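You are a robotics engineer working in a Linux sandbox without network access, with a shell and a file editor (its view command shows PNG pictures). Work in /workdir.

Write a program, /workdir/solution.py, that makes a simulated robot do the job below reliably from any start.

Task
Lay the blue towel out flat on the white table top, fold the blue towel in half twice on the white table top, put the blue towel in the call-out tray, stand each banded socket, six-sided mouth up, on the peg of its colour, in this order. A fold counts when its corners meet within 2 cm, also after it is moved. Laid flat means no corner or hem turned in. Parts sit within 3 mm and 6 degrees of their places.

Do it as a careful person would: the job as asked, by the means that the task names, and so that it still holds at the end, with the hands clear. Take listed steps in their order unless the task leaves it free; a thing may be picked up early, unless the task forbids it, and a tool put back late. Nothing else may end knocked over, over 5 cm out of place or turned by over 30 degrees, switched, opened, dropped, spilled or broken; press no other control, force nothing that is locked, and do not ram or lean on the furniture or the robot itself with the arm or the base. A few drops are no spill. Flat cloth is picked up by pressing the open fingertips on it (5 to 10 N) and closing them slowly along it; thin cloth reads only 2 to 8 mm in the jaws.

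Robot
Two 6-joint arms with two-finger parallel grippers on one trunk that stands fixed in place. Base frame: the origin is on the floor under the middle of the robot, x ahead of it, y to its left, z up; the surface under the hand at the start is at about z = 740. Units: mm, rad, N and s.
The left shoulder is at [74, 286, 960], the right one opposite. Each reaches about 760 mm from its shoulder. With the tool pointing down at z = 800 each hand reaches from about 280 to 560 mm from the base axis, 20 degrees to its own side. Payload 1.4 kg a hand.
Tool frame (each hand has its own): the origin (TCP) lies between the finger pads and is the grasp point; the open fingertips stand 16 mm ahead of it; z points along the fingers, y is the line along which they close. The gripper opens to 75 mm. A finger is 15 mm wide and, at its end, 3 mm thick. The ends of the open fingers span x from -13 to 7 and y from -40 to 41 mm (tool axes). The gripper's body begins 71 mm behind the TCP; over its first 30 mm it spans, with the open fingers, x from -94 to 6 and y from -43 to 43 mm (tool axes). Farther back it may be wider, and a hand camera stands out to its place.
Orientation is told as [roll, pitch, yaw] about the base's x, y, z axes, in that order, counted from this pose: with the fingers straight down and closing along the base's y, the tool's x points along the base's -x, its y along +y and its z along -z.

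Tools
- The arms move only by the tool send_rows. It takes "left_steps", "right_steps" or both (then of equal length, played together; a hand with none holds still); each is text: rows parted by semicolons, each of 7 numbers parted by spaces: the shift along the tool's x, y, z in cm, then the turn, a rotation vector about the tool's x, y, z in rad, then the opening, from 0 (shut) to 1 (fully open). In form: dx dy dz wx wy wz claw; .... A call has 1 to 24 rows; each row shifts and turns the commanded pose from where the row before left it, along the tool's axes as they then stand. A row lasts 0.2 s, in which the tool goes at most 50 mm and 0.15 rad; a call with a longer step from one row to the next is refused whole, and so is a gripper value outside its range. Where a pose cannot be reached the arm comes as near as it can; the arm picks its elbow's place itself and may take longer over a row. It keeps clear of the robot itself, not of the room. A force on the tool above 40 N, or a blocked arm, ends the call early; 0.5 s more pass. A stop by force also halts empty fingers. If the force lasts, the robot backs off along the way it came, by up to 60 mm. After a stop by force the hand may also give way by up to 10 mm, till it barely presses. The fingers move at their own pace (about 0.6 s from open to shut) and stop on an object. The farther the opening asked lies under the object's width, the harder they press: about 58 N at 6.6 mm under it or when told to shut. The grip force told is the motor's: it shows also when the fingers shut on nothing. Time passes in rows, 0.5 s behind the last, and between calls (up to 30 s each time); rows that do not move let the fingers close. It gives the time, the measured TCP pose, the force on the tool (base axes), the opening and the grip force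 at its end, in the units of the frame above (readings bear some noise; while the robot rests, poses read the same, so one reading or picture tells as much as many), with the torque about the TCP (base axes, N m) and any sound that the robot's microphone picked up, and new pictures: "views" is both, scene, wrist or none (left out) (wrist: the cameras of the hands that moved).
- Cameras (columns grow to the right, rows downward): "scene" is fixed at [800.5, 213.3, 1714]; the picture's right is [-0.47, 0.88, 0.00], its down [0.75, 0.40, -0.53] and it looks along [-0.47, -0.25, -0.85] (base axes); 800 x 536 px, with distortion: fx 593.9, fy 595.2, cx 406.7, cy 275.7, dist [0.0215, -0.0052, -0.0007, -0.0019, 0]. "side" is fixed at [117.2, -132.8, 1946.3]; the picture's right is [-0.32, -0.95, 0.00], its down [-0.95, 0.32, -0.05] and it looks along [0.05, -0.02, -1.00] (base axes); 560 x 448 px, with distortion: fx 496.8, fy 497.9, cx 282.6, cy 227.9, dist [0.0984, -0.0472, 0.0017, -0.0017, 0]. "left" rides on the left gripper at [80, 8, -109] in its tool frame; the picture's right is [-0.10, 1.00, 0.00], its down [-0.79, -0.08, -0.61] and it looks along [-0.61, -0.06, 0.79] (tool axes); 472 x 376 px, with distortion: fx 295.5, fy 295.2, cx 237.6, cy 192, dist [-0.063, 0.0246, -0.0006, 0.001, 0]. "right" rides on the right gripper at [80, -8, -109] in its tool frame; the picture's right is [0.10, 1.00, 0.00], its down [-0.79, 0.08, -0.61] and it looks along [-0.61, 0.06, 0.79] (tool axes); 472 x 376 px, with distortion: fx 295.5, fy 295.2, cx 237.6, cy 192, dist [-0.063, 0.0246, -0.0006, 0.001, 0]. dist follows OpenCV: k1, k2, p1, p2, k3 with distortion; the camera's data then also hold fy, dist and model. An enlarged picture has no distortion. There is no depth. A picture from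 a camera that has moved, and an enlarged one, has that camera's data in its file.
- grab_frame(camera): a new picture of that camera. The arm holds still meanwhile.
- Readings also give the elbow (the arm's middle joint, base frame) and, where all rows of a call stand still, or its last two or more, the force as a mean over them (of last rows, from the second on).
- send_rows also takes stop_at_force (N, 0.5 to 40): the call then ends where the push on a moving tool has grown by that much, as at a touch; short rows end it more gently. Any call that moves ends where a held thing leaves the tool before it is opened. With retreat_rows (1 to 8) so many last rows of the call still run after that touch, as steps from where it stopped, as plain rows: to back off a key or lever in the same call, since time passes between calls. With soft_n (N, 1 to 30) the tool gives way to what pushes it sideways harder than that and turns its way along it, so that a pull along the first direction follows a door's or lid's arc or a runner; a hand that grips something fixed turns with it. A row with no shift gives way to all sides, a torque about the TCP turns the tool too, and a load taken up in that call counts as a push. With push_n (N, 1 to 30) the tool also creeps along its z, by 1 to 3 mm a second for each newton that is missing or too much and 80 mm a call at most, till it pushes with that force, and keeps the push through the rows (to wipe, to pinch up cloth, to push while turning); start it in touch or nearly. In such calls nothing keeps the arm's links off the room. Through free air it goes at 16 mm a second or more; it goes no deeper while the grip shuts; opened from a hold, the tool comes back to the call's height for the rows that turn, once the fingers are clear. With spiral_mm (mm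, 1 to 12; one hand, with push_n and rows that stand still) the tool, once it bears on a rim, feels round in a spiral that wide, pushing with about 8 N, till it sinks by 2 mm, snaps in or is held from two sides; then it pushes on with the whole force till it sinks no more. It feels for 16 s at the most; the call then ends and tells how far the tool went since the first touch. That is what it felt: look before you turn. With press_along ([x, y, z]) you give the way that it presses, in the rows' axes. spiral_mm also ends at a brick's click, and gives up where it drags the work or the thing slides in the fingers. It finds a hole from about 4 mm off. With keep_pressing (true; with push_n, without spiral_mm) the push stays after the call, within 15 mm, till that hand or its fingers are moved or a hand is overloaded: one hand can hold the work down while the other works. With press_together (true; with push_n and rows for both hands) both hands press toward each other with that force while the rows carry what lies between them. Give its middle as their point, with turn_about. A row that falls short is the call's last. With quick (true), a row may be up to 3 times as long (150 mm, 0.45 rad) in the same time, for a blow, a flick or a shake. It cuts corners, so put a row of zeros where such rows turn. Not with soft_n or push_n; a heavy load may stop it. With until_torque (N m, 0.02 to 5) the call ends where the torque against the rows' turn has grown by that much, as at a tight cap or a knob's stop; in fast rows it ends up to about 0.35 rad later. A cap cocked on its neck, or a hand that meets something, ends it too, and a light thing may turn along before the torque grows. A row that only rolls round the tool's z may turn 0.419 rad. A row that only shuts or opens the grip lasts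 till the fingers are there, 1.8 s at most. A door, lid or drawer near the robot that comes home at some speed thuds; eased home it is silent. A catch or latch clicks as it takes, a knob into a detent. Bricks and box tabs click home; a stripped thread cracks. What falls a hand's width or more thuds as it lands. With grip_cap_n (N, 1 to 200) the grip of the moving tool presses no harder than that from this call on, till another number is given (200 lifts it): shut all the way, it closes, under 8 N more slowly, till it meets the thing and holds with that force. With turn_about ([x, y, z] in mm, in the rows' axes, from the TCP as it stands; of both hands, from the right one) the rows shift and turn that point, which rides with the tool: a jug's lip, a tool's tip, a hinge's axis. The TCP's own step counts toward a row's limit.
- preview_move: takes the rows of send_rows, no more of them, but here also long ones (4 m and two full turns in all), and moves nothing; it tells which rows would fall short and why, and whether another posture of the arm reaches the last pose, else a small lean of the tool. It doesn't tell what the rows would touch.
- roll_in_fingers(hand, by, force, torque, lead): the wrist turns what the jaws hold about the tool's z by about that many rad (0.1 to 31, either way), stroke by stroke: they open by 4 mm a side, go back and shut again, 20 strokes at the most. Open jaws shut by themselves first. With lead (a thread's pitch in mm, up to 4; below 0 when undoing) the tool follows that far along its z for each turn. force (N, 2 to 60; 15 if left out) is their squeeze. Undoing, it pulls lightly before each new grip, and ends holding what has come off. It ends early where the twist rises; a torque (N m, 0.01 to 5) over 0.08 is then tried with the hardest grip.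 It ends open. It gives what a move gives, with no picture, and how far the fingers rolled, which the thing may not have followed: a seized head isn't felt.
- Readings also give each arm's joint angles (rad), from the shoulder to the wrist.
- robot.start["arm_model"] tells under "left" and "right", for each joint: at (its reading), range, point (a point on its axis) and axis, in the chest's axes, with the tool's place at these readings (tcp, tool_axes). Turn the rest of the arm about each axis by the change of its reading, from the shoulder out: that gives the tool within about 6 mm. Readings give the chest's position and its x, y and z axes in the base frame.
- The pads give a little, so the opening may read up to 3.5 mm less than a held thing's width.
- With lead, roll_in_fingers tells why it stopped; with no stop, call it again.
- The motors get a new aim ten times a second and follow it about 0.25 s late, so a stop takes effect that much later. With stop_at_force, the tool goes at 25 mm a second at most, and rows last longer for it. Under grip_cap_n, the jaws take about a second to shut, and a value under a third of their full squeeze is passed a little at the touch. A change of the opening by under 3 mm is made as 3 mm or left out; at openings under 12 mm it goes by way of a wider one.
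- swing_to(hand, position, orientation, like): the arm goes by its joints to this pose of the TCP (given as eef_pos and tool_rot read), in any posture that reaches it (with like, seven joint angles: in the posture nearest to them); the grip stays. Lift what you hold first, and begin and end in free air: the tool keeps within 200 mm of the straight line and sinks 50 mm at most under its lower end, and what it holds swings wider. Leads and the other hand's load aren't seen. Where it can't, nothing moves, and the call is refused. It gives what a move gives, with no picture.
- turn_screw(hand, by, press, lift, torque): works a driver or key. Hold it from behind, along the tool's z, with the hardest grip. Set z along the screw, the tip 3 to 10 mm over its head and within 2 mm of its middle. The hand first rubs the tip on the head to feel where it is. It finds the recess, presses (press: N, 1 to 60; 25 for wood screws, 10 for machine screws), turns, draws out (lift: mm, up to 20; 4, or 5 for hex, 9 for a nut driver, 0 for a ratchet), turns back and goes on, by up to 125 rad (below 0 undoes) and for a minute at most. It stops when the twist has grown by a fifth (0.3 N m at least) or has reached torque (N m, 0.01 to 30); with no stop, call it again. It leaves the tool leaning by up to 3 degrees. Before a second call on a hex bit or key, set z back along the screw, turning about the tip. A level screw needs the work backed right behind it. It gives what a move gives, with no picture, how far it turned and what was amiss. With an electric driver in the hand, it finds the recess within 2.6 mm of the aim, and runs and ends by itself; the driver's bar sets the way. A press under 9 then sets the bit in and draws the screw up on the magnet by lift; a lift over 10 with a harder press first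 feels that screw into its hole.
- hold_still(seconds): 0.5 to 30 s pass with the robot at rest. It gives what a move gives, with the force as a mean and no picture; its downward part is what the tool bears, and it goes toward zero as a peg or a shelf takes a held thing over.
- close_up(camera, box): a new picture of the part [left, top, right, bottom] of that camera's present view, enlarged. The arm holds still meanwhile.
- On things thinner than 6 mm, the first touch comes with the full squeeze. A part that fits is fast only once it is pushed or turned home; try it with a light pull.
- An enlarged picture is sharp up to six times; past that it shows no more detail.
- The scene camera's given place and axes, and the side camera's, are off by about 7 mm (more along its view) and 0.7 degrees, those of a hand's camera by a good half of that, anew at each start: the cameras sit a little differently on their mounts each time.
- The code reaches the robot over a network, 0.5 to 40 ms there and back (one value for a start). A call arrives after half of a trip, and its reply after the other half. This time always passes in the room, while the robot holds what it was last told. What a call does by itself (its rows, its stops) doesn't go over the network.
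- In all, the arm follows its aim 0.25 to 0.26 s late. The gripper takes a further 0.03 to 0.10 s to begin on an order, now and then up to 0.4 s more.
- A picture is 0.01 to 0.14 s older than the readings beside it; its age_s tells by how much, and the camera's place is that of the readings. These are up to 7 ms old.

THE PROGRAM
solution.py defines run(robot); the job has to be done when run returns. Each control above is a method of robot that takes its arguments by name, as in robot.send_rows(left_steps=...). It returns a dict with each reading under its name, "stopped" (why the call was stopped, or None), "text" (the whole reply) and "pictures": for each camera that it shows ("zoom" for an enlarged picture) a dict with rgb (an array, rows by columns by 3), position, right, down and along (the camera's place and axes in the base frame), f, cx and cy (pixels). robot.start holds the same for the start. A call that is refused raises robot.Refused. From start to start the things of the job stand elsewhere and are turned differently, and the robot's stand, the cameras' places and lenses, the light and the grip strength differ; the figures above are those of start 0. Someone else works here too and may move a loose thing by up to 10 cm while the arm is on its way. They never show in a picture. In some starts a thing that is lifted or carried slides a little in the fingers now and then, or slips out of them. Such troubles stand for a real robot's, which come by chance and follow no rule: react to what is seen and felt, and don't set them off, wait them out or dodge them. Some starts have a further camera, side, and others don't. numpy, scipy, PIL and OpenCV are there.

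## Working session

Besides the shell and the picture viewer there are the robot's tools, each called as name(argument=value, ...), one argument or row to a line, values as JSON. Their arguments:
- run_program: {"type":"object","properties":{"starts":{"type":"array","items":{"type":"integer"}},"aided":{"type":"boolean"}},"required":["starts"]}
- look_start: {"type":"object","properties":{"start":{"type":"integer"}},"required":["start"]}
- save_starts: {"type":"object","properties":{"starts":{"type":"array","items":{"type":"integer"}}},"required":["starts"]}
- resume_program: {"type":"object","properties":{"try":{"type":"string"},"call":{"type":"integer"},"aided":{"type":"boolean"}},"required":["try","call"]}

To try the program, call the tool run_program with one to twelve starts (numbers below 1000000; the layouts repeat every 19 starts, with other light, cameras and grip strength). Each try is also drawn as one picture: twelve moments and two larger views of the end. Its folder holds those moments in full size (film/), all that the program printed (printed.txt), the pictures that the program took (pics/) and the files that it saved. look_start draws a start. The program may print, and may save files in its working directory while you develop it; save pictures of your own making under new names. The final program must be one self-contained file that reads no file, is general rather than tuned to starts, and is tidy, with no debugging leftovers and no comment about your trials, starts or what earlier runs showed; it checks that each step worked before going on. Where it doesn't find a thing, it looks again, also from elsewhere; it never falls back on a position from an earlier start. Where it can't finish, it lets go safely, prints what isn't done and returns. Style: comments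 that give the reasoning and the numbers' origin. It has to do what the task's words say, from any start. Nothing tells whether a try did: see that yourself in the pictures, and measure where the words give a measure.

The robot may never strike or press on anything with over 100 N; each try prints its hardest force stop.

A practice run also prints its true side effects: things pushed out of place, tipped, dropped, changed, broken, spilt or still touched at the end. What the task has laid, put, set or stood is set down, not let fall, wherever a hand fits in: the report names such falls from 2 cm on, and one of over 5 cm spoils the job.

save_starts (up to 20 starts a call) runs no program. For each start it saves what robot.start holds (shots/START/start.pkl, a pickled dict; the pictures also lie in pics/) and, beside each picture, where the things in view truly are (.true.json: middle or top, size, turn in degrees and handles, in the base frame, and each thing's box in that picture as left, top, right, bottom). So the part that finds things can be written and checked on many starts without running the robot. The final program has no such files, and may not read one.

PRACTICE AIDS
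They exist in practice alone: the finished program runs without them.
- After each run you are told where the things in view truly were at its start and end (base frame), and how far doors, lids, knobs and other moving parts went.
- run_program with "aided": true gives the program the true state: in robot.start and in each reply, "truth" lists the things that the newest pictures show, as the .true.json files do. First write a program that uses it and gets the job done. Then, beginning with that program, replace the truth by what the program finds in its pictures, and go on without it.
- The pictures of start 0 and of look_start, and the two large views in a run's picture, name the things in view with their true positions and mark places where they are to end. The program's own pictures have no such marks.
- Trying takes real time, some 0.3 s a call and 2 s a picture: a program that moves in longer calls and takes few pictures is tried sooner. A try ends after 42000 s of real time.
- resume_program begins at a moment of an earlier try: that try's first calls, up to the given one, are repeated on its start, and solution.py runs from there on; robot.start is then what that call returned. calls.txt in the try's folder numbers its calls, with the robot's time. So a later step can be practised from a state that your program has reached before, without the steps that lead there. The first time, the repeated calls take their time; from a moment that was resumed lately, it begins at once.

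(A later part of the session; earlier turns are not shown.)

```bash
cd /workdir; mkdir -p tmp; python3 -c "
import pickle,json,numpy as np
from PIL import Image
ims=[]
for i in range(19):
    s=pickle.load(open(f'shots/{i}/start.pkl','rb'))
    t=json.load(open(f'shots/{i}/pics/000_scene.true.json'))
    print('====',i, list(s['pictures']), s['left_eef_pos'], s['right_eef_pos'], s['chest position'], s['pictures']['scene']['position'],s['pictures']['scene']['along'], s['pictures']['scene']['f'], s['pictures']['scene']['rgb'].shape, s['pictures']['side']['position'] if 'side' in s['pictures'] else None)
    for th in t['things']:
        if 'socket' in th['name']: print('   ',th['name'][:6],th['centre'],th['size'][0],th['tilt'],end=';')
        else: print('\n   ',{k:v for k,v in th.items() if k not in('box',)},end='')
    print()
    ims.append(s['pictures']['scene']['rgb'])
for k in range(0,19,4):
    W=Image.new('RGB',(1600,1072))
    for j,im in enumerate(ims[k:k+4]): W.paste(Image.fromarray(im),((j%2)*800,(j//2)*536))
    W.save(f'tmp/sc{k}.png')
"
```

```text
==== 0 ['scene', 'right', 'left', 'side'] [272.0, 33.9, 957.1] [367.9, -327.9, 957.0] [-0.1, 0.0, 960.0] [ 800.5  213.3 1714. ] [-0.4675 -0.2485 -0.8484] 593.9 (536, 800, 3) [ 117.2 -132.8 1946.3]

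    {'name': 'blue towel', 'centre': [450.0, -269.0, 765.0], 'corners': [[350.0, -311.0, 748.0], [417.0, -411.0, 742.0], [523.0, -203.0, 760.0], [493.0, -145.0, 741.0]], 'top_z': 815.0, 'own_corners': [[493.0, -145.0, 741.0], [457.0, -258.0, 741.0], [417.0, -411.0, 742.0], [390.0, -253.0, 741.0]], 'lies_open': 0.21}
    {'name': 'white table top', 'top': [500.0, -470.0, 740.0], 'size': [1520.0, 670.0], 'yaw': 90.0}
    {'name': 'call-out tray', 'top': [479.0, 80.0, 744.0], 'size': [316.0, 190.0], 'yaw': -90.0}    red ba [203.0, -159.0, 755.0] 17.0 0;    blue b [264.0, 17.0, 755.0] 17.0 0;    green  [253.0, -31.0, 755.0] 17.0 0;    yellow [247.0, -96.0, 755.0] 18.0 0;    purple [213.0, 262.0, 755.0] 19.0 0;    orange [261.0, 158.0, 755.0] 21.0 0;    white  [242.0, 60.0, 755.0] 23.0 0;    black  [262.0, 109.0, 755.0] 24.0 0;    pink b [190.0, 132.0, 755.0] 27.0 0;
    {'name': 'call-out tray', 'centre': [445.0, 80.0, 754.0], 'size': [330.0, 270.0, 28.0], 'yaw': -90.0, 'tilt': 0, 'foot_top_z': [740.0, 768.0]}
    {'name': 'guide plate', 'centre': [276.0, 425.0, 748.0], 'size': [66.0, 43.0, 16.0], 'yaw': -90.0, 'tilt': 0, 'foot_top_z': [740.0, 756.0]}
==== 1 ['scene', 'right', 'left', 'side'] [272.2, 24.7, 957.2] [324.0, -292.6, 1013.0] [-0.0, -0.1, 960.0] [ 753.7  204.8 1675.4] [-0.4171 -0.3227 -0.8496] 725.5 (536, 800, 3) [  96.8 -114.1 1870.2]

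    {'name': 'blue towel', 'centre': [369.0, -295.0, 761.0], 'corners': [[255.0, -271.0, 741.0], [290.0, -424.0, 741.0], [448.0, -329.0, 762.0], [455.0, -197.0, 748.0]], 'top_z': 815.0, 'own_corners': [[455.0, -197.0, 748.0], [378.0, -284.0, 741.0], [327.0, -428.0, 742.0], [255.0, -271.0, 741.0]], 'lies_open': 0.22}
    {'name': 'white table top', 'top': [500.0, -470.0, 740.0], 'size': [1520.0, 670.0], 'yaw': 90.0}
    {'name': 'call-out tray', 'top': [479.0, 80.0, 744.0], 'size': [316.0, 190.0], 'yaw': -90.0}    red ba [251.0, 128.0, 755.0] 17.0 0;    blue b [233.0, -102.0, 755.0] 17.0 0;    green  [263.0, 217.0, 755.0] 17.0 0;    yellow [205.0, 182.0, 755.0] 18.0 0;    purple [267.0, 45.0, 755.0] 19.0 0;    orange [230.0, -203.0, 755.0] 21.0 0;    white  [200.0, 98.0, 755.0] 23.0 0;    black  [190.0, -6.0, 755.0] 24.0 0;    pink b [207.0, 271.0, 755.0] 27.0 0;
    {'name': 'call-out tray', 'centre': [445.0, 80.0, 754.0], 'size': [330.0, 270.0, 28.0], 'yaw': -90.0, 'tilt': 0, 'foot_top_z': [740.0, 768.0]}
==== 2 ['scene', 'right', 'left', 'side'] [280.7, 372.1, 1019.2] [273.9, 7.4, 957.3] [0.1, 0.0, 960.0] [ 575.5  807.9 1457.3] [-0.32   -0.6119 -0.7233] 620.7 (536, 800, 3) [ 103.1    7.9 1844.6]

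    {'name': 'blue towel', 'centre': [380.0, 92.0, 767.0], 'corners': [[259.0, 58.0, 741.0], [293.0, -5.0, 741.0], [465.0, 147.0, 767.0], [444.0, 198.0, 748.0]], 'top_z': 828.0, 'own_corners': [[462.0, 195.0, 753.0], [400.0, 82.0, 741.0], [299.0, -4.0, 742.0], [324.0, 102.0, 741.0]], 'lies_open': 0.16}
    {'name': 'white table top', 'top': [500.0, -170.0, 740.0], 'size': [1520.0, 670.0], 'yaw': 90.0}
    {'name': 'call-out tray', 'top': [479.0, 380.0, 744.0], 'size': [316.0, 190.0], 'yaw': -90.0}    red ba [196.0, 151.0, 755.0] 17.0 0;    blue b [246.0, 448.0, 755.0] 17.0 0;    green  [198.0, 424.0, 755.0] 17.0 0;    yellow [247.0, 384.0, 755.0] 18.0 0;    purple [266.0, 524.0, 755.0] 19.0 0;    orange [204.0, 477.0, 755.0] 21.0 0;    white  [264.0, 282.0, 755.0] 23.0 0;    black  [192.0, 309.0, 755.0] 24.0 0;    pink b [246.0, 113.0, 755.0] 27.0 0;
    {'name': 'call-out tray', 'centre': [445.0, 380.0, 754.0], 'size': [330.0, 270.0, 28.0], 'yaw': -90.0, 'tilt': 0, 'foot_top_z': [740.0, 768.0]}
==== 3 ['scene', 'right', 'left', 'side'] [296.6, 400.4, 953.1] [313.8, -240.0, 1007.3] [0.1, -0.1, 960.0] [ 472.6  456.1 1682.8] [-0.0697 -0.5149 -0.8544] 565.5 (536, 800, 3) [  96.1  -35.6 2217. ]

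    {'name': 'blue towel', 'centre': [349.0, -270.0, 767.0], 'corners': [[191.0, -259.0, 753.0], [184.0, -276.0, 755.0], [446.0, -260.0, 741.0], [464.0, -217.0, 744.0]], 'top_z': 825.0, 'own_corners': [[464.0, -217.0, 744.0], [346.0, -264.0, 741.0], [215.0, -301.0, 746.0], [365.0, -208.0, 744.0]], 'lies_open': 0.19}
    {'name': 'white table top', 'top': [304.0, -474.0, 740.0], 'size': [1520.0, 670.0], 'yaw': 45.0}
    {'name': 'call-out tray', 'top': [678.0, -70.0, 744.0], 'size': [316.0, 190.0], 'yaw': -135.0}    red ba [345.0, 3.0, 755.0] 17.0 0;    blue b [443.0, -1.0, 755.0] 17.0 0;    green  [470.0, 32.0, 755.0] 17.0 0;    yellow [523.0, 68.0, 755.0] 18.0 0;    purple [385.0, 51.0, 755.0] 19.0 0;    orange [580.0, 205.0, 755.0] 21.0 0;    white  [621.0, 240.0, 755.0] 23.0 0;    black  [549.0, 114.0, 755.0] 24.0 0;    pink b [533.0, 174.0, 755.0] 27.0 0;
==== 4 ['scene', 'right', 'left', 'side'] [296.3, 415.7, 1002.1] [271.1, 39.3, 957.1] [-0.1, -0.1, 960.0] [ 833.4  590.  1549.4] [-0.505  -0.4211 -0.7534] 725.5 (536, 800, 3) [ 358.7  -49.8 1868.5]

    {'name': 'blue towel', 'centre': [380.0, 97.0, 768.0], 'corners': [[272.0, 36.0, 745.0], [343.0, -30.0, 741.0], [454.0, 202.0, 741.0], [436.0, 201.0, 741.0]], 'top_z': 841.0, 'own_corners': [[454.0, 202.0, 741.0], [396.0, 142.0, 741.0], [325.0, -29.0, 741.0], [334.0, 147.0, 741.0]], 'lies_open': 0.18}
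    {'name': 'white table top', 'top': [500.0, -170.0, 740.0], 'size': [1520.0, 670.0], 'yaw': 90.0}
    {'name': 'call-out tray', 'top': [479.0, 380.0, 744.0], 'size': [316.0, 190.0], 'yaw': -90.0}    red ba [276.0, 334.0, 755.0] 17.0 0;    blue b [195.0, 447.0, 755.0] 17.0 0;    green  [250.0, 545.0, 755.0] 17.0 0;    yellow [189.0, 522.0, 755.0] 18.0 0;    purple [280.0, 279.0, 755.0] 19.0 0;    orange [253.0, 83.0, 755.0] 21.0 0;    white  [270.0, 443.0, 755.0] 23.0 0;    black  [212.0, 318.0, 755.0] 24.0 0;    pink b [200.0, 257.0, 755.0] 27.0 0;
    {'name': 'call-out tray', 'centre': [445.0, 380.0, 754.0], 'size': [330.0, 270.0, 28.0], 'yaw': -90.0, 'tilt': 0, 'foot_top_z': [740.0, 768.0]}
    {'name': 'guide plate', 'centre': [276.0, 725.0, 748.0], 'size': [66.0, 43.0, 16.0], 'yaw': -90.0, 'tilt': 0, 'foot_top_z': [740.0, 756.0]}
==== 5 ['scene', 'right', 'left', 'side'] [308.0, 374.4, 954.3] [331.1, -291.1, 957.1] [-0.3, -0.0, 960.0] [1571.6  470.1 1881.6] [-0.7194 -0.2813 -0.6351] 725.5 (536, 800, 3) [  60.   145.1 1839. ]

    {'name': 'blue towel', 'centre': [336.0, -342.0, 767.0], 'corners': [[206.0, -303.0, 772.0], [218.0, -374.0, 750.0], [446.0, -339.0, 761.0], [467.0, -307.0, 747.0]], 'top_z': 837.0, 'own_corners': [[467.0, -307.0, 747.0], [353.0, -331.0, 741.0], [210.0, -360.0, 741.0], [279.0, -274.0, 741.0]], 'lies_open': 0.17}
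    {'name': 'white table top', 'top': [304.0, -545.0, 740.0], 'size': [1520.0, 670.0], 'yaw': 45.0}
    {'name': 'call-out tray', 'top': [678.0, -141.0, 744.0], 'size': [316.0, 190.0], 'yaw': -135.0}    red ba [553.0, 61.0, 755.0] 17.0 0;    blue b [471.0, -11.0, 755.0] 17.0 0;    green  [590.0, 155.0, 755.0] 17.0 0;    yellow [518.0, 34.0, 755.0] 18.0 0;    purple [450.0, 35.0, 755.0] 19.0 0;    orange [547.0, 113.0, 755.0] 21.0 0;    white  [410.0, -40.0, 755.0] 23.0 0;    black  [384.0, -80.0, 755.0] 24.0 0;    pink b [602.0, 74.0, 755.0] 27.0 0;
    {'name': 'call-out tray', 'centre': [654.0, -117.0, 754.0], 'size': [330.0, 270.0, 28.0], 'yaw': -135.0, 'tilt': 0, 'foot_top_z': [740.0, 768.0]}
==== 6 ['scene', 'right', 'left', 'side'] [304.0, 442.1, 995.7] [269.3, 51.6, 957.2] [0.0, 0.0, 960.0] [ 778.5  750.2 1425.7] [-0.5154 -0.5381 -0.667 ] 725.5 (536, 800, 3) [ 289.1 -167.9 2209. ]

    {'name': 'blue towel', 'centre': [378.0, 95.0, 764.0], 'corners': [[257.0, 33.0, 742.0], [318.0, -7.0, 744.0], [465.0, 137.0, 761.0], [457.0, 214.0, 741.0]], 'top_z': 815.0, 'own_corners': [[457.0, 214.0, 741.0], [409.0, 131.0, 741.0], [331.0, -5.0, 741.0], [271.0, 89.0, 741.0]], 'lies_open': 0.19}
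    {'name': 'white table top', 'top': [500.0, -170.0, 740.0], 'size': [1520.0, 670.0], 'yaw': 90.0}
    {'name': 'call-out tray', 'top': [479.0, 380.0, 744.0], 'size': [316.0, 190.0], 'yaw': -90.0}    red ba [250.0, 149.0, 755.0] 17.0 0;    blue b [237.0, 321.0, 755.0] 17.0 0;    green  [220.0, 417.0, 755.0] 17.0 0;    yellow [243.0, 358.0, 755.0] 18.0 0;    purple [231.0, 562.0, 755.0] 19.0 0;    orange [268.0, 544.0, 755.0] 21.0 0;    white  [197.0, 373.0, 755.0] 23.0 0;    black  [208.0, 74.0, 755.0] 24.0 0;    pink b [257.0, 270.0, 755.0] 27.0 0;
    {'name': 'call-out tray', 'centre': [445.0, 380.0, 754.0], 'size': [330.0, 270.0, 28.0], 'yaw': -90.0, 'tilt': 0, 'foot_top_z': [740.0, 768.0]}
    {'name': 'guide plate', 'centre': [276.0, 725.0, 748.0], 'size': [66.0, 43.0, 16.0], 'yaw': -90.0, 'tilt': 0, 'foot_top_z': [740.0, 756.0]}
==== 7 ['scene', 'right', 'left', 'side'] [295.4, 402.7, 955.6] [314.4, -238.6, 1017.0] [-0.0, 0.1, 960.0] [ 981.  623. 1776.] [-0.433  -0.5196 -0.7366] 725.5 (536, 800, 3) [ 469.1 -247.9 2215.2]

    {'name': 'blue towel', 'centre': [397.0, -260.0, 768.0], 'corners': [[273.0, -213.0, 744.0], [251.0, -316.0, 741.0], [492.0, -269.0, 759.0], [517.0, -193.0, 741.0]], 'top_z': 832.0, 'own_corners': [[517.0, -193.0, 741.0], [432.0, -250.0, 741.0], [251.0, -316.0, 741.0], [350.0, -186.0, 741.0]], 'lies_open': 0.2}
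    {'name': 'white table top', 'top': [304.0, -474.0, 740.0], 'size': [1520.0, 670.0], 'yaw': 45.0}
    {'name': 'call-out tray', 'top': [678.0, -70.0, 744.0], 'size': [316.0, 190.0], 'yaw': -135.0}    red ba [430.0, 8.0, 755.0] 17.0 0;    blue b [424.0, -40.0, 755.0] 17.0 0;    green  [297.0, -60.0, 755.0] 17.0 0;    yellow [515.0, 65.0, 755.0] 18.0 0;    purple [566.0, 163.0, 755.0] 19.0 0;    orange [576.0, 218.0, 755.0] 21.0 0;    white  [487.0, 116.0, 755.0] 23.0 0;    black  [262.0, -85.0, 755.0] 24.0 0;    pink b [656.0, 210.0, 755.0] 27.0 0;
==== 8 ['scene', 'right', 'left', 'side'] [274.2, 4.9, 957.1] [286.7, -379.9, 1016.6] [0.0, -0.0, 960.0] [ 763.4 -834.5 1495.1] [-0.4486  0.5906 -0.6707] 562.9 (536, 800, 3) [ 671.3 -219.5 1796.5]

    {'name': 'blue towel', 'centre': [369.0, -294.0, 766.0], 'corners': [[250.0, -314.0, 741.0], [279.0, -408.0, 759.0], [458.0, -238.0, 743.0], [452.0, -183.0, 750.0]], 'top_z': 821.0, 'own_corners': [[452.0, -183.0, 750.0], [400.0, -260.0, 741.0], [307.0, -410.0, 743.0], [291.0, -250.0, 741.0]], 'lies_open': 0.21}
    {'name': 'white table top', 'top': [500.0, -470.0, 740.0], 'size': [1520.0, 670.0], 'yaw': 90.0}
    {'name': 'call-out tray', 'top': [479.0, 80.0, 744.0], 'size': [316.0, 190.0], 'yaw': -90.0}    red ba [274.0, -65.0, 755.0] 17.0 0;    blue b [248.0, -102.0, 755.0] 17.0 0;    green  [271.0, 199.0, 755.0] 17.0 0;    yellow [279.0, 133.0, 755.0] 18.0 0;    purple [241.0, -177.0, 755.0] 19.0 0;    orange [200.0, 219.0, 755.0] 21.0 0;    white  [224.0, -25.0, 755.0] 23.0 0;    black  [199.0, 87.0, 755.0] 24.0 0;    pink b [265.0, 81.0, 755.0] 27.0 0;
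    {'name': 'call-out tray', 'centre': [445.0, 80.0, 754.0], 'size': [330.0, 270.0, 28.0], 'yaw': -90.0, 'tilt': 0, 'foot_top_z': [740.0, 768.0]}
==== 9 ['scene', 'right', 'left', 'side'] [298.6, 396.9, 954.3] [307.6, -248.0, 987.6] [0.1, 0.0, 960.0] [ 774.  -412.3 1700.3] [-0.4356  0.2251 -0.8715] 671.7 (536, 800, 3) [ -15.9   -5.5 1840.2]

    {'name': 'blue towel', 'centre': [375.0, -292.0, 770.0], 'corners': [[261.0, -238.0, 768.0], [270.0, -330.0, 751.0], [476.0, -287.0, 741.0], [497.0, -221.0, 746.0]], 'top_z': 837.0, 'own_corners': [[497.0, -221.0, 746.0], [415.0, -276.0, 741.0], [281.0, -332.0, 741.0], [333.0, -221.0, 741.0]], 'lies_open': 0.18}
    {'name': 'white table top', 'top': [304.0, -474.0, 740.0], 'size': [1520.0, 670.0], 'yaw': 45.0}
    {'name': 'call-out tray', 'top': [678.0, -70.0, 744.0], 'size': [316.0, 190.0], 'yaw': -135.0}    red ba [432.0, 4.0, 755.0] 17.0 0;    blue b [461.0, 91.0, 755.0] 17.0 0;    green  [539.0, 146.0, 755.0] 17.0 0;    yellow [312.0, -94.0, 755.0] 18.0 0;    purple [425.0, 56.0, 755.0] 19.0 0;    orange [572.0, 200.0, 755.0] 21.0 0;    white  [496.0, 60.0, 755.0] 23.0 0;    black  [359.0, -9.0, 755.0] 24.0 0;    pink b [478.0, 146.0, 755.0] 27.0 0;
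==== 10 ['scene', 'right', 'left', 'side'] [303.4, 390.8, 987.4] [312.3, -241.8, 1004.7] [-0.1, -0.2, 959.9] [ 989.   132.1 1578.2] [-0.5655 -0.197  -0.8009] 561.6 (536, 800, 3) [ 804.1 -180.2 2145.9]

    {'name': 'blue towel', 'centre': [350.0, -297.0, 763.0], 'corners': [[237.0, -262.0, 777.0], [214.0, -343.0, 746.0], [434.0, -319.0, 765.0], [487.0, -258.0, 741.0]], 'top_z': 817.0, 'own_corners': [[487.0, -258.0, 741.0], [370.0, -281.0, 741.0], [206.0, -329.0, 741.0], [296.0, -232.0, 741.0]], 'lies_open': 0.19}
    {'name': 'white table top', 'top': [304.0, -474.0, 740.0], 'size': [1520.0, 670.0], 'yaw': 45.0}
    {'name': 'call-out tray', 'top': [678.0, -70.0, 744.0], 'size': [316.0, 190.0], 'yaw': -135.0}    red ba [410.0, -4.0, 755.0] 17.0 0;    blue b [365.0, -23.0, 755.0] 17.0 0;    green  [517.0, 54.0, 755.0] 17.0 0;    yellow [438.0, 93.0, 755.0] 18.0 0;    purple [545.0, 158.0, 755.0] 19.0 0;    orange [607.0, 224.0, 755.0] 21.0 0;    white  [325.0, -64.0, 755.0] 23.0 0;    black  [715.0, 189.0, 755.0] 24.0 0;    pink b [628.0, 180.0, 755.0] 27.0 0;
==== 11 ['scene', 'right', 'left', 'side'] [300.9, 320.8, 1018.7] [272.9, 5.3, 957.3] [-0.0, 0.1, 960.0] [ 453.3  983.3 1886.1] [-0.1009 -0.5988 -0.7945] 725.5 (536, 800, 3) [ 413.8 -227.5 2206. ]

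    {'name': 'blue towel', 'centre': [380.0, 81.0, 762.0], 'corners': [[239.0, 56.0, 741.0], [326.0, -54.0, 742.0], [463.0, 132.0, 772.0], [442.0, 212.0, 750.0]], 'top_z': 819.0, 'own_corners': [[442.0, 212.0, 750.0], [391.0, 98.0, 741.0], [326.0, -54.0, 742.0], [319.0, 144.0, 741.0]], 'lies_open': 0.26}
    {'name': 'white table top', 'top': [500.0, -170.0, 740.0], 'size': [1520.0, 670.0], 'yaw': 90.0}
    {'name': 'call-out tray', 'top': [479.0, 380.0, 744.0], 'size': [316.0, 190.0], 'yaw': -90.0}    red ba [186.0, 226.0, 755.0] 17.0 0;    blue b [188.0, 301.0, 755.0] 17.0 0;    green  [267.0, 415.0, 755.0] 17.0 0;    yellow [253.0, 507.0, 755.0] 18.0 0;    purple [233.0, 207.0, 755.0] 19.0 0;    orange [184.0, 567.0, 755.0] 21.0 0;    white  [208.0, 497.0, 755.0] 23.0 0;    black  [271.0, 333.0, 755.0] 24.0 0;    pink b [261.0, 458.0, 755.0] 27.0 0;
    {'name': 'call-out tray', 'centre': [445.0, 380.0, 754.0], 'size': [330.0, 270.0, 28.0], 'yaw': -90.0, 'tilt': 0, 'foot_top_z': [740.0, 768.0]}
==== 12 ['scene', 'right', 'left', 'side'] [285.1, 272.8, 1018.2] [271.3, -27.1, 988.2] [-0.0, -0.2, 959.7] [ 803.  -609.3 1384.7] [-0.5006  0.6618 -0.5581] 643.9 (536, 800, 3) [ 254.9 -122.9 1853.8]

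    {'name': 'blue towel', 'centre': [446.0, -2.0, 765.0], 'corners': [[347.0, -51.0, 750.0], [435.0, -140.0, 743.0], [524.0, -5.0, 743.0], [441.0, 145.0, 741.0]], 'top_z': 829.0, 'own_corners': [[441.0, 145.0, 741.0], [458.0, 29.0, 741.0], [435.0, -140.0, 743.0], [379.0, 11.0, 741.0]], 'lies_open': 0.2}
    {'name': 'white table top', 'top': [500.0, -170.0, 740.0], 'size': [1520.0, 670.0], 'yaw': 90.0}
    {'name': 'call-out tray', 'top': [479.0, 380.0, 744.0], 'size': [316.0, 190.0], 'yaw': -90.0}    red ba [198.0, 245.0, 755.0] 17.0 0;    blue b [268.0, 368.0, 755.0] 17.0 0;    green  [260.0, 501.0, 755.0] 17.0 0;    yellow [227.0, 341.0, 755.0] 18.0 0;    purple [256.0, 294.0, 755.0] 19.0 0;    orange [275.0, 412.0, 755.0] 21.0 0;    white  [226.0, 136.0, 755.0] 23.0 0;    black  [210.0, 528.0, 755.0] 24.0 0;    pink b [220.0, 445.0, 755.0] 27.0 0;
    {'name': 'call-out tray', 'centre': [445.0, 380.0, 754.0], 'size': [330.0, 270.0, 28.0], 'yaw': -90.0, 'tilt': 0, 'foot_top_z': [740.0, 768.0]}
==== 13 ['scene', 'right', 'left', 'side'] [292.8, 406.9, 953.2] [327.3, -220.3, 987.5] [0.0, 0.1, 960.0] [ 756.4  780.1 1777.7] [-0.2603 -0.6337 -0.7284] 725.5 (536, 800, 3) [ 108.4  225.9 1810.9]

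    {'name': 'blue towel', 'centre': [362.0, -282.0, 760.0], 'corners': [[247.0, -228.0, 754.0], [214.0, -325.0, 741.0], [465.0, -289.0, 747.0], [497.0, -248.0, 755.0]], 'top_z': 803.0, 'own_corners': [[497.0, -248.0, 755.0], [409.0, -260.0, 741.0], [243.0, -347.0, 742.0], [333.0, -198.0, 741.0]], 'lies_open': 0.23}
    {'name': 'white table top', 'top': [304.0, -474.0, 740.0], 'size': [1520.0, 670.0], 'yaw': 45.0}
    {'name': 'call-out tray', 'top': [678.0, -70.0, 744.0], 'size': [316.0, 190.0], 'yaw': -135.0}    red ba [608.0, 201.0, 755.0] 17.0 0;    blue b [469.0, 46.0, 755.0] 17.0 0;    green  [338.0, -8.0, 755.0] 17.0 0;    yellow [526.0, 123.0, 755.0] 18.0 0;    purple [464.0, 126.0, 755.0] 19.0 0;    orange [631.0, 239.0, 755.0] 21.0 0;    white  [596.0, 149.0, 755.0] 23.0 0;    black  [512.0, 65.0, 755.0] 24.0 0;    pink b [541.0, 192.0, 755.0] 27.0 0;
    {'name': 'call-out tray', 'centre': [654.0, -46.0, 754.0], 'size': [330.0, 270.0, 28.0], 'yaw': -135.0, 'tilt': 0, 'foot_top_z': [740.0, 768.0]}
==== 14 ['scene', 'right', 'left', 'side'] [268.2, 341.7, 1031.1] [271.9, 29.5, 957.2] [-0.0, 0.2, 960.0] [ 791.5  541.4 1585.9] [-0.4543 -0.3933 -0.7993] 703.1 (536, 800, 3) [ 691.4 -167.9 2143.3]

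    {'name': 'blue towel', 'centre': [379.0, 70.0, 763.0], 'corners': [[259.0, 6.0, 743.0], [339.0, -52.0, 744.0], [469.0, 142.0, 766.0], [417.0, 207.0, 741.0]], 'top_z': 810.0, 'own_corners': [[417.0, 207.0, 741.0], [406.0, 109.0, 741.0], [339.0, -52.0, 744.0], [296.0, 69.0, 741.0]], 'lies_open': 0.22}
    {'name': 'white table top', 'top': [500.0, -170.0, 740.0], 'size': [1520.0, 670.0], 'yaw': 90.0}
    {'name': 'call-out tray', 'top': [479.0, 380.0, 744.0], 'size': [316.0, 190.0], 'yaw': -90.0}    red ba [282.0, 381.0, 755.0] 17.0 0;    blue b [236.0, 185.0, 755.0] 17.0 0;    green  [286.0, 451.0, 755.0] 17.0 0;    yellow [260.0, 523.0, 755.0] 18.0 0;    purple [221.0, 355.0, 755.0] 19.0 0;    orange [205.0, 489.0, 755.0] 21.0 0;    white  [279.0, 252.0, 755.0] 23.0 0;    black  [271.0, 333.0, 755.0] 24.0 0;    pink b [202.0, 409.0, 755.0] 27.0 0;
    {'name': 'call-out tray', 'centre': [445.0, 380.0, 754.0], 'size': [330.0, 270.0, 28.0], 'yaw': -90.0, 'tilt': 0, 'foot_top_z': [740.0, 768.0]}
==== 15 ['scene', 'right', 'left', 'side'] [277.1, 331.3, 1024.0] [273.4, 16.8, 957.2] [0.2, -0.1, 960.1] [ 696.1  568.6 1624.3] [-0.3934 -0.428  -0.8136] 556.0 (536, 800, 3) [ 389.1 -251.4 2184.2]

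    {'name': 'blue towel', 'centre': [383.0, 101.0, 765.0], 'corners': [[269.0, 72.0, 742.0], [330.0, -45.0, 742.0], [456.0, 171.0, 763.0], [455.0, 214.0, 743.0]], 'top_z': 815.0, 'own_corners': [[455.0, 214.0, 743.0], [404.0, 139.0, 741.0], [330.0, -45.0, 742.0], [309.0, 132.0, 741.0]], 'lies_open': 0.21}
    {'name': 'white table top', 'top': [500.0, -170.0, 740.0], 'size': [1520.0, 670.0], 'yaw': 90.0}
    {'name': 'call-out tray', 'top': [479.0, 380.0, 744.0], 'size': [316.0, 190.0], 'yaw': -90.0}    red ba [272.0, 468.0, 755.0] 17.0 0;    blue b [237.0, 223.0, 755.0] 17.0 0;    green  [232.0, 360.0, 755.0] 17.0 0;    yellow [271.0, 330.0, 755.0] 18.0 0;    purple [200.0, 59.0, 755.0] 19.0 0;    orange [213.0, 506.0, 755.0] 21.0 0;    white  [231.0, 300.0, 755.0] 23.0 0;    black  [272.0, 516.0, 755.0] 24.0 0;    pink b [204.0, 450.0, 755.0] 27.0 0;
    {'name': 'call-out tray', 'centre': [445.0, 380.0, 754.0], 'size': [330.0, 270.0, 28.0], 'yaw': -90.0, 'tilt': 0, 'foot_top_z': [740.0, 768.0]}
==== 16 ['scene', 'right', 'left', 'side'] [272.5, -15.3, 957.5] [311.3, -286.5, 1005.8] [0.0, 0.0, 960.0] [ 571.8  477.  1486.5] [-0.3033 -0.5881 -0.7497] 602.0 (536, 800, 3) [ 129.4 -182.1 1865. ]

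    {'name': 'blue towel', 'centre': [371.0, -236.0, 763.0], 'corners': [[246.0, -289.0, 758.0], [322.0, -364.0, 741.0], [456.0, -188.0, 770.0], [439.0, -109.0, 742.0]], 'top_z': 811.0, 'own_corners': [[439.0, -109.0, 742.0], [396.0, -199.0, 741.0], [322.0, -364.0, 741.0], [271.0, -204.0, 741.0]], 'lies_open': 0.21}
    {'name': 'white table top', 'top': [500.0, -470.0, 740.0], 'size': [1520.0, 670.0], 'yaw': 90.0}
    {'name': 'call-out tray', 'top': [479.0, 80.0, 744.0], 'size': [316.0, 190.0], 'yaw': -90.0}    red ba [372.0, -124.0, 755.0] 17.0 0;    blue b [275.0, -54.0, 755.0] 17.0 0;    green  [198.0, 134.0, 755.0] 17.0 0;    yellow [234.0, 84.0, 755.0] 18.0 0;    purple [194.0, 37.0, 755.0] 19.0 0;    orange [192.0, 187.0, 755.0] 21.0 0;    white  [213.0, -64.0, 755.0] 23.0 0;    black  [197.0, 243.0, 755.0] 24.0 0;    pink b [276.0, 186.0, 755.0] 27.0 0;
    {'name': 'call-out tray', 'centre': [445.0, 80.0, 754.0], 'size': [330.0, 270.0, 28.0], 'yaw': -90.0, 'tilt': 0, 'foot_top_z': [740.0, 768.0]}
==== 17 ['scene', 'right', 'left', 'side'] [273.4, -21.9, 957.1] [341.5, -323.4, 956.9] [0.0, 0.3, 960.0] [ 796.4  170.4 1626.6] [-0.462  -0.3179 -0.8279] 722.0 (536, 800, 3) [ 184.9 -116.3 1869.6]

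    {'name': 'blue towel', 'centre': [382.0, -293.0, 764.0], 'corners': [[260.0, -322.0, 765.0], [284.0, -409.0, 741.0], [456.0, -298.0, 769.0], [444.0, -194.0, 748.0]], 'top_z': 814.0, 'own_corners': [[462.0, -197.0, 751.0], [392.0, -272.0, 741.0], [321.0, -413.0, 741.0], [302.0, -257.0, 741.0]], 'lies_open': 0.2}
    {'name': 'white table top', 'top': [500.0, -470.0, 740.0], 'size': [1520.0, 670.0], 'yaw': 90.0}
    {'name': 'call-out tray', 'top': [479.0, 80.0, 744.0], 'size': [316.0, 190.0], 'yaw': -90.0}    red ba [253.0, 41.0, 755.0] 17.0 0;    blue b [278.0, -74.0, 755.0] 17.0 0;    green  [230.0, 132.0, 755.0] 17.0 0;    yellow [274.0, -8.0, 755.0] 18.0 0;    purple [225.0, -157.0, 755.0] 19.0 0;    orange [199.0, 216.0, 755.0] 21.0 0;    white  [270.0, 86.0, 755.0] 23.0 0;    black  [190.0, 113.0, 755.0] 24.0 0;    pink b [250.0, 256.0, 755.0] 27.0 0;
    {'name': 'call-out tray', 'centre': [445.0, 80.0, 754.0], 'size': [330.0, 270.0, 28.0], 'yaw': -90.0, 'tilt': 0, 'foot_top_z': [740.0, 768.0]}
==== 18 ['scene', 'right', 'left', 'side'] [275.3, 324.1, 996.0] [269.9, 46.7, 956.9] [0.0, -0.1, 960.0] [ 836.1  671.7 1499.1] [-0.547  -0.4498 -0.706 ] 692.7 (536, 800, 3) [ 487.4    7.4 2228.6]

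    {'name': 'blue towel', 'centre': [402.0, 44.0, 766.0], 'corners': [[298.0, -4.0, 741.0], [345.0, -59.0, 744.0], [491.0, 90.0, 765.0], [470.0, 172.0, 748.0]], 'top_z': 827.0, 'own_corners': [[470.0, 172.0, 748.0], [417.0, 75.0, 742.0], [349.0, -57.0, 741.0], [312.0, 34.0, 742.0]], 'lies_open': 0.17}
    {'name': 'white table top', 'top': [500.0, -170.0, 740.0], 'size': [1520.0, 670.0], 'yaw': 90.0}
    {'name': 'call-out tray', 'top': [479.0, 380.0, 744.0], 'size': [316.0, 190.0], 'yaw': -90.0}    red ba [213.0, 310.0, 755.0] 17.0 0;    blue b [194.0, 202.0, 755.0] 17.0 0;    green  [208.0, 358.0, 755.0] 17.0 0;    yellow [263.0, 506.0, 755.0] 18.0 0;    purple [242.0, 582.0, 755.0] 19.0 0;    orange [277.0, 432.0, 755.0] 21.0 0;    white  [254.0, 385.0, 755.0] 23.0 0;    black  [270.0, 276.0, 755.0] 24.0 0;    pink b [215.0, 156.0, 755.0] 27.0 0;
    {'name': 'call-out tray', 'centre': [445.0, 380.0, 754.0], 'size': [330.0, 270.0, 28.0], 'yaw': -90.0, 'tilt': 0, 'foot_top_z': [740.0, 768.0]}
```

View /workdir/tmp/sc0.png

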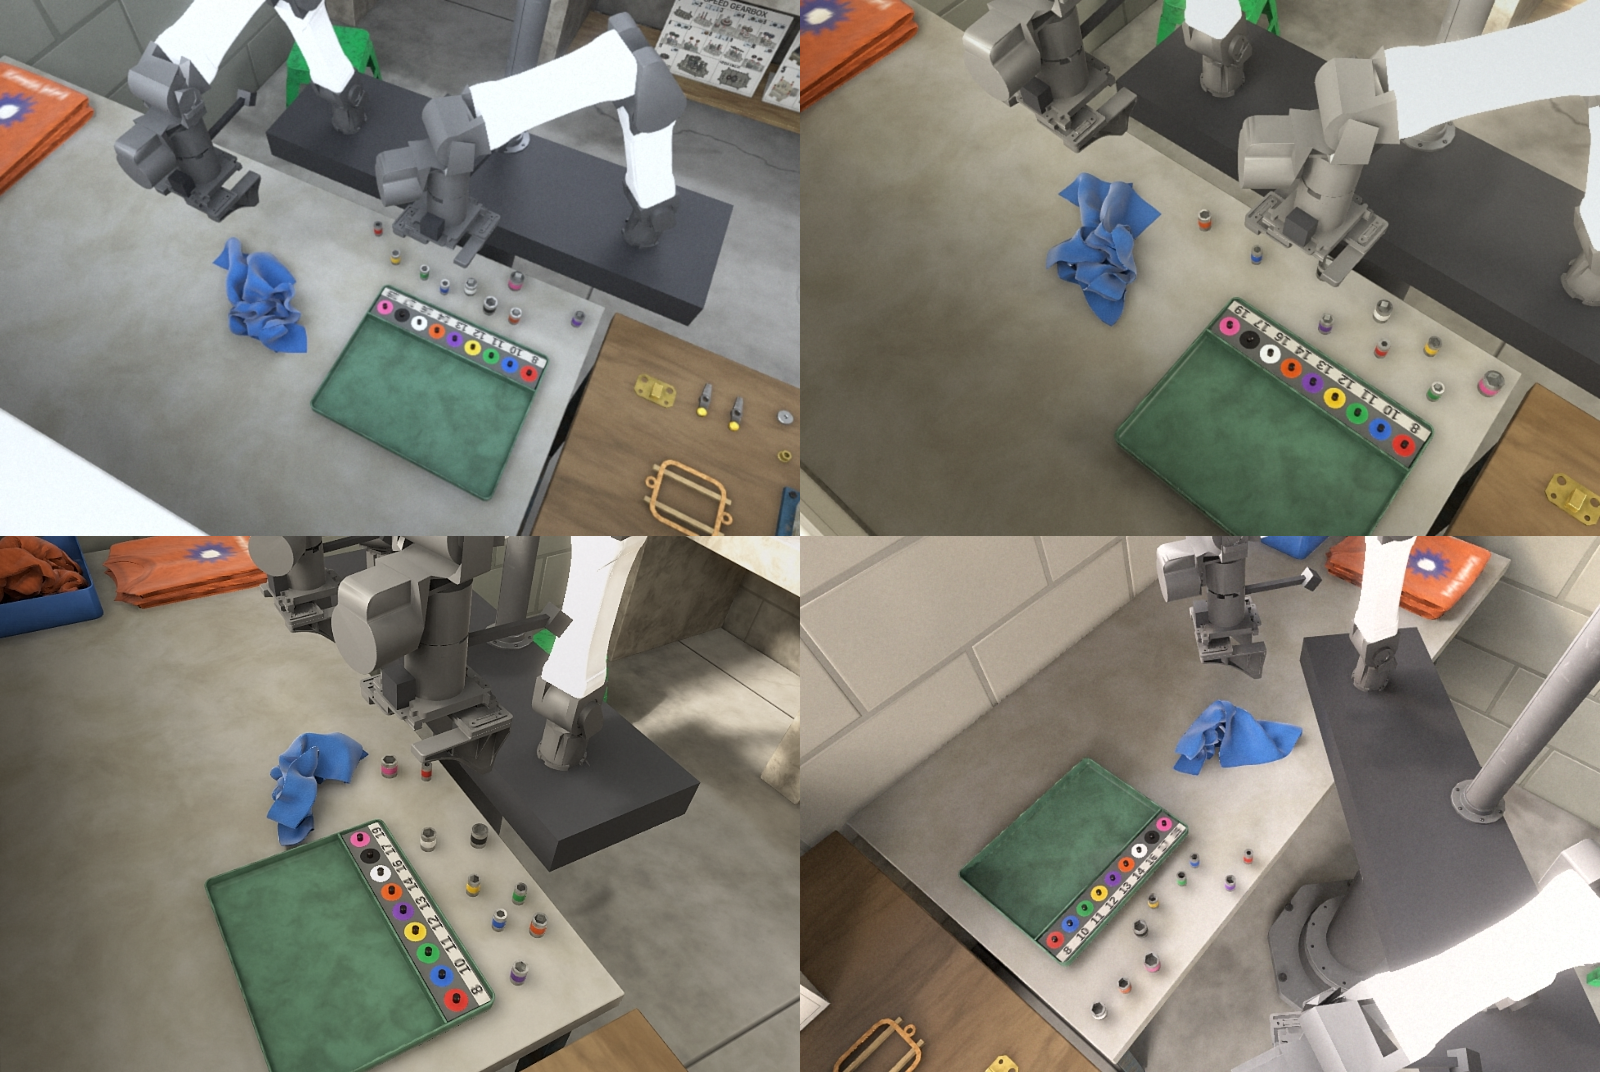

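View /workdir/tmp/sc4.png

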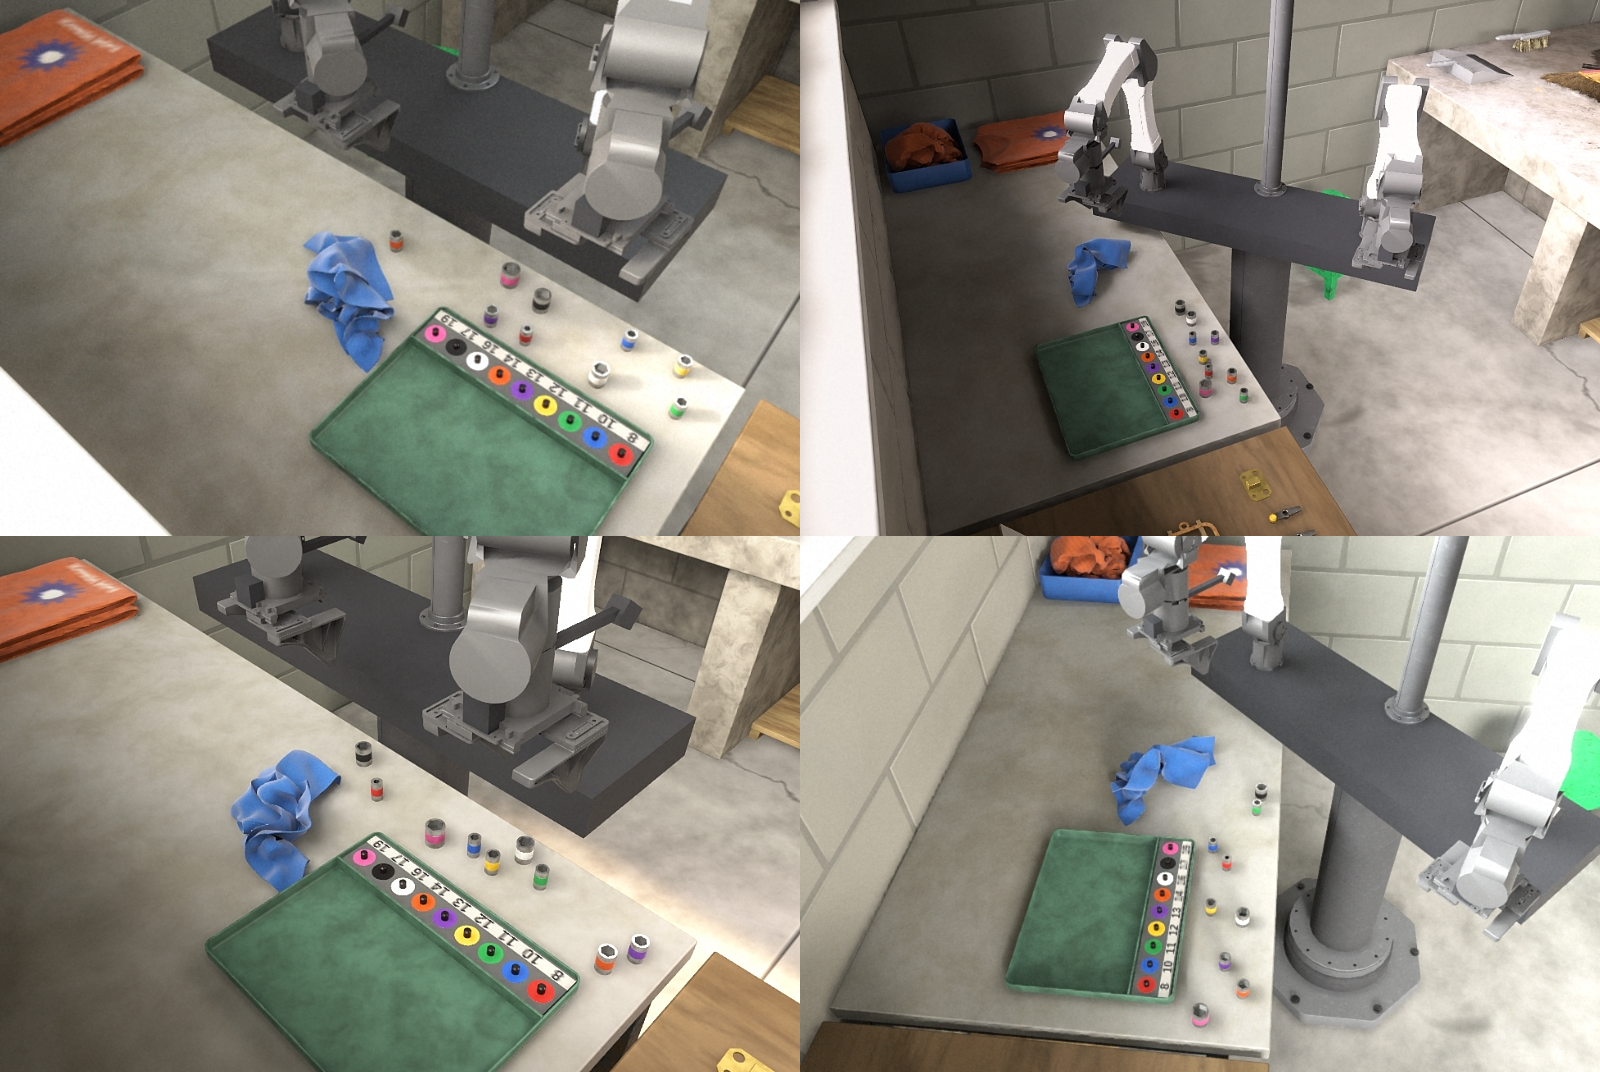

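```bash
cd /workdir; python3 -c "
import pickle,json,numpy as np
from PIL import Image
W=Image.new('RGB',(1600,1072))
for j,i in enumerate(range(8,19)):
    s=pickle.load(open(f'shots/{i}/start.pkl','rb'))
    W.paste(Image.fromarray(s['pictures']['scene']['rgb']).resize((400,268),Image.LANCZOS),((j%4)*400,(j//4)*268))
W.crop((0,0,1600,804)).save('tmp/a.png')
W=Image.new('RGB',(1680,1344))
for j,i in enumerate([1,2,3,5,7,8,10,12,16]):
    s=pickle.load(open(f'shots/{i}/start.pkl','rb'))
    W.paste(Image.fromarray(s['pictures']['side']['rgb']),((j%3)*560,(j//3)*448))
W.save('tmp/b.png')
"
```

```text
(no output)
```

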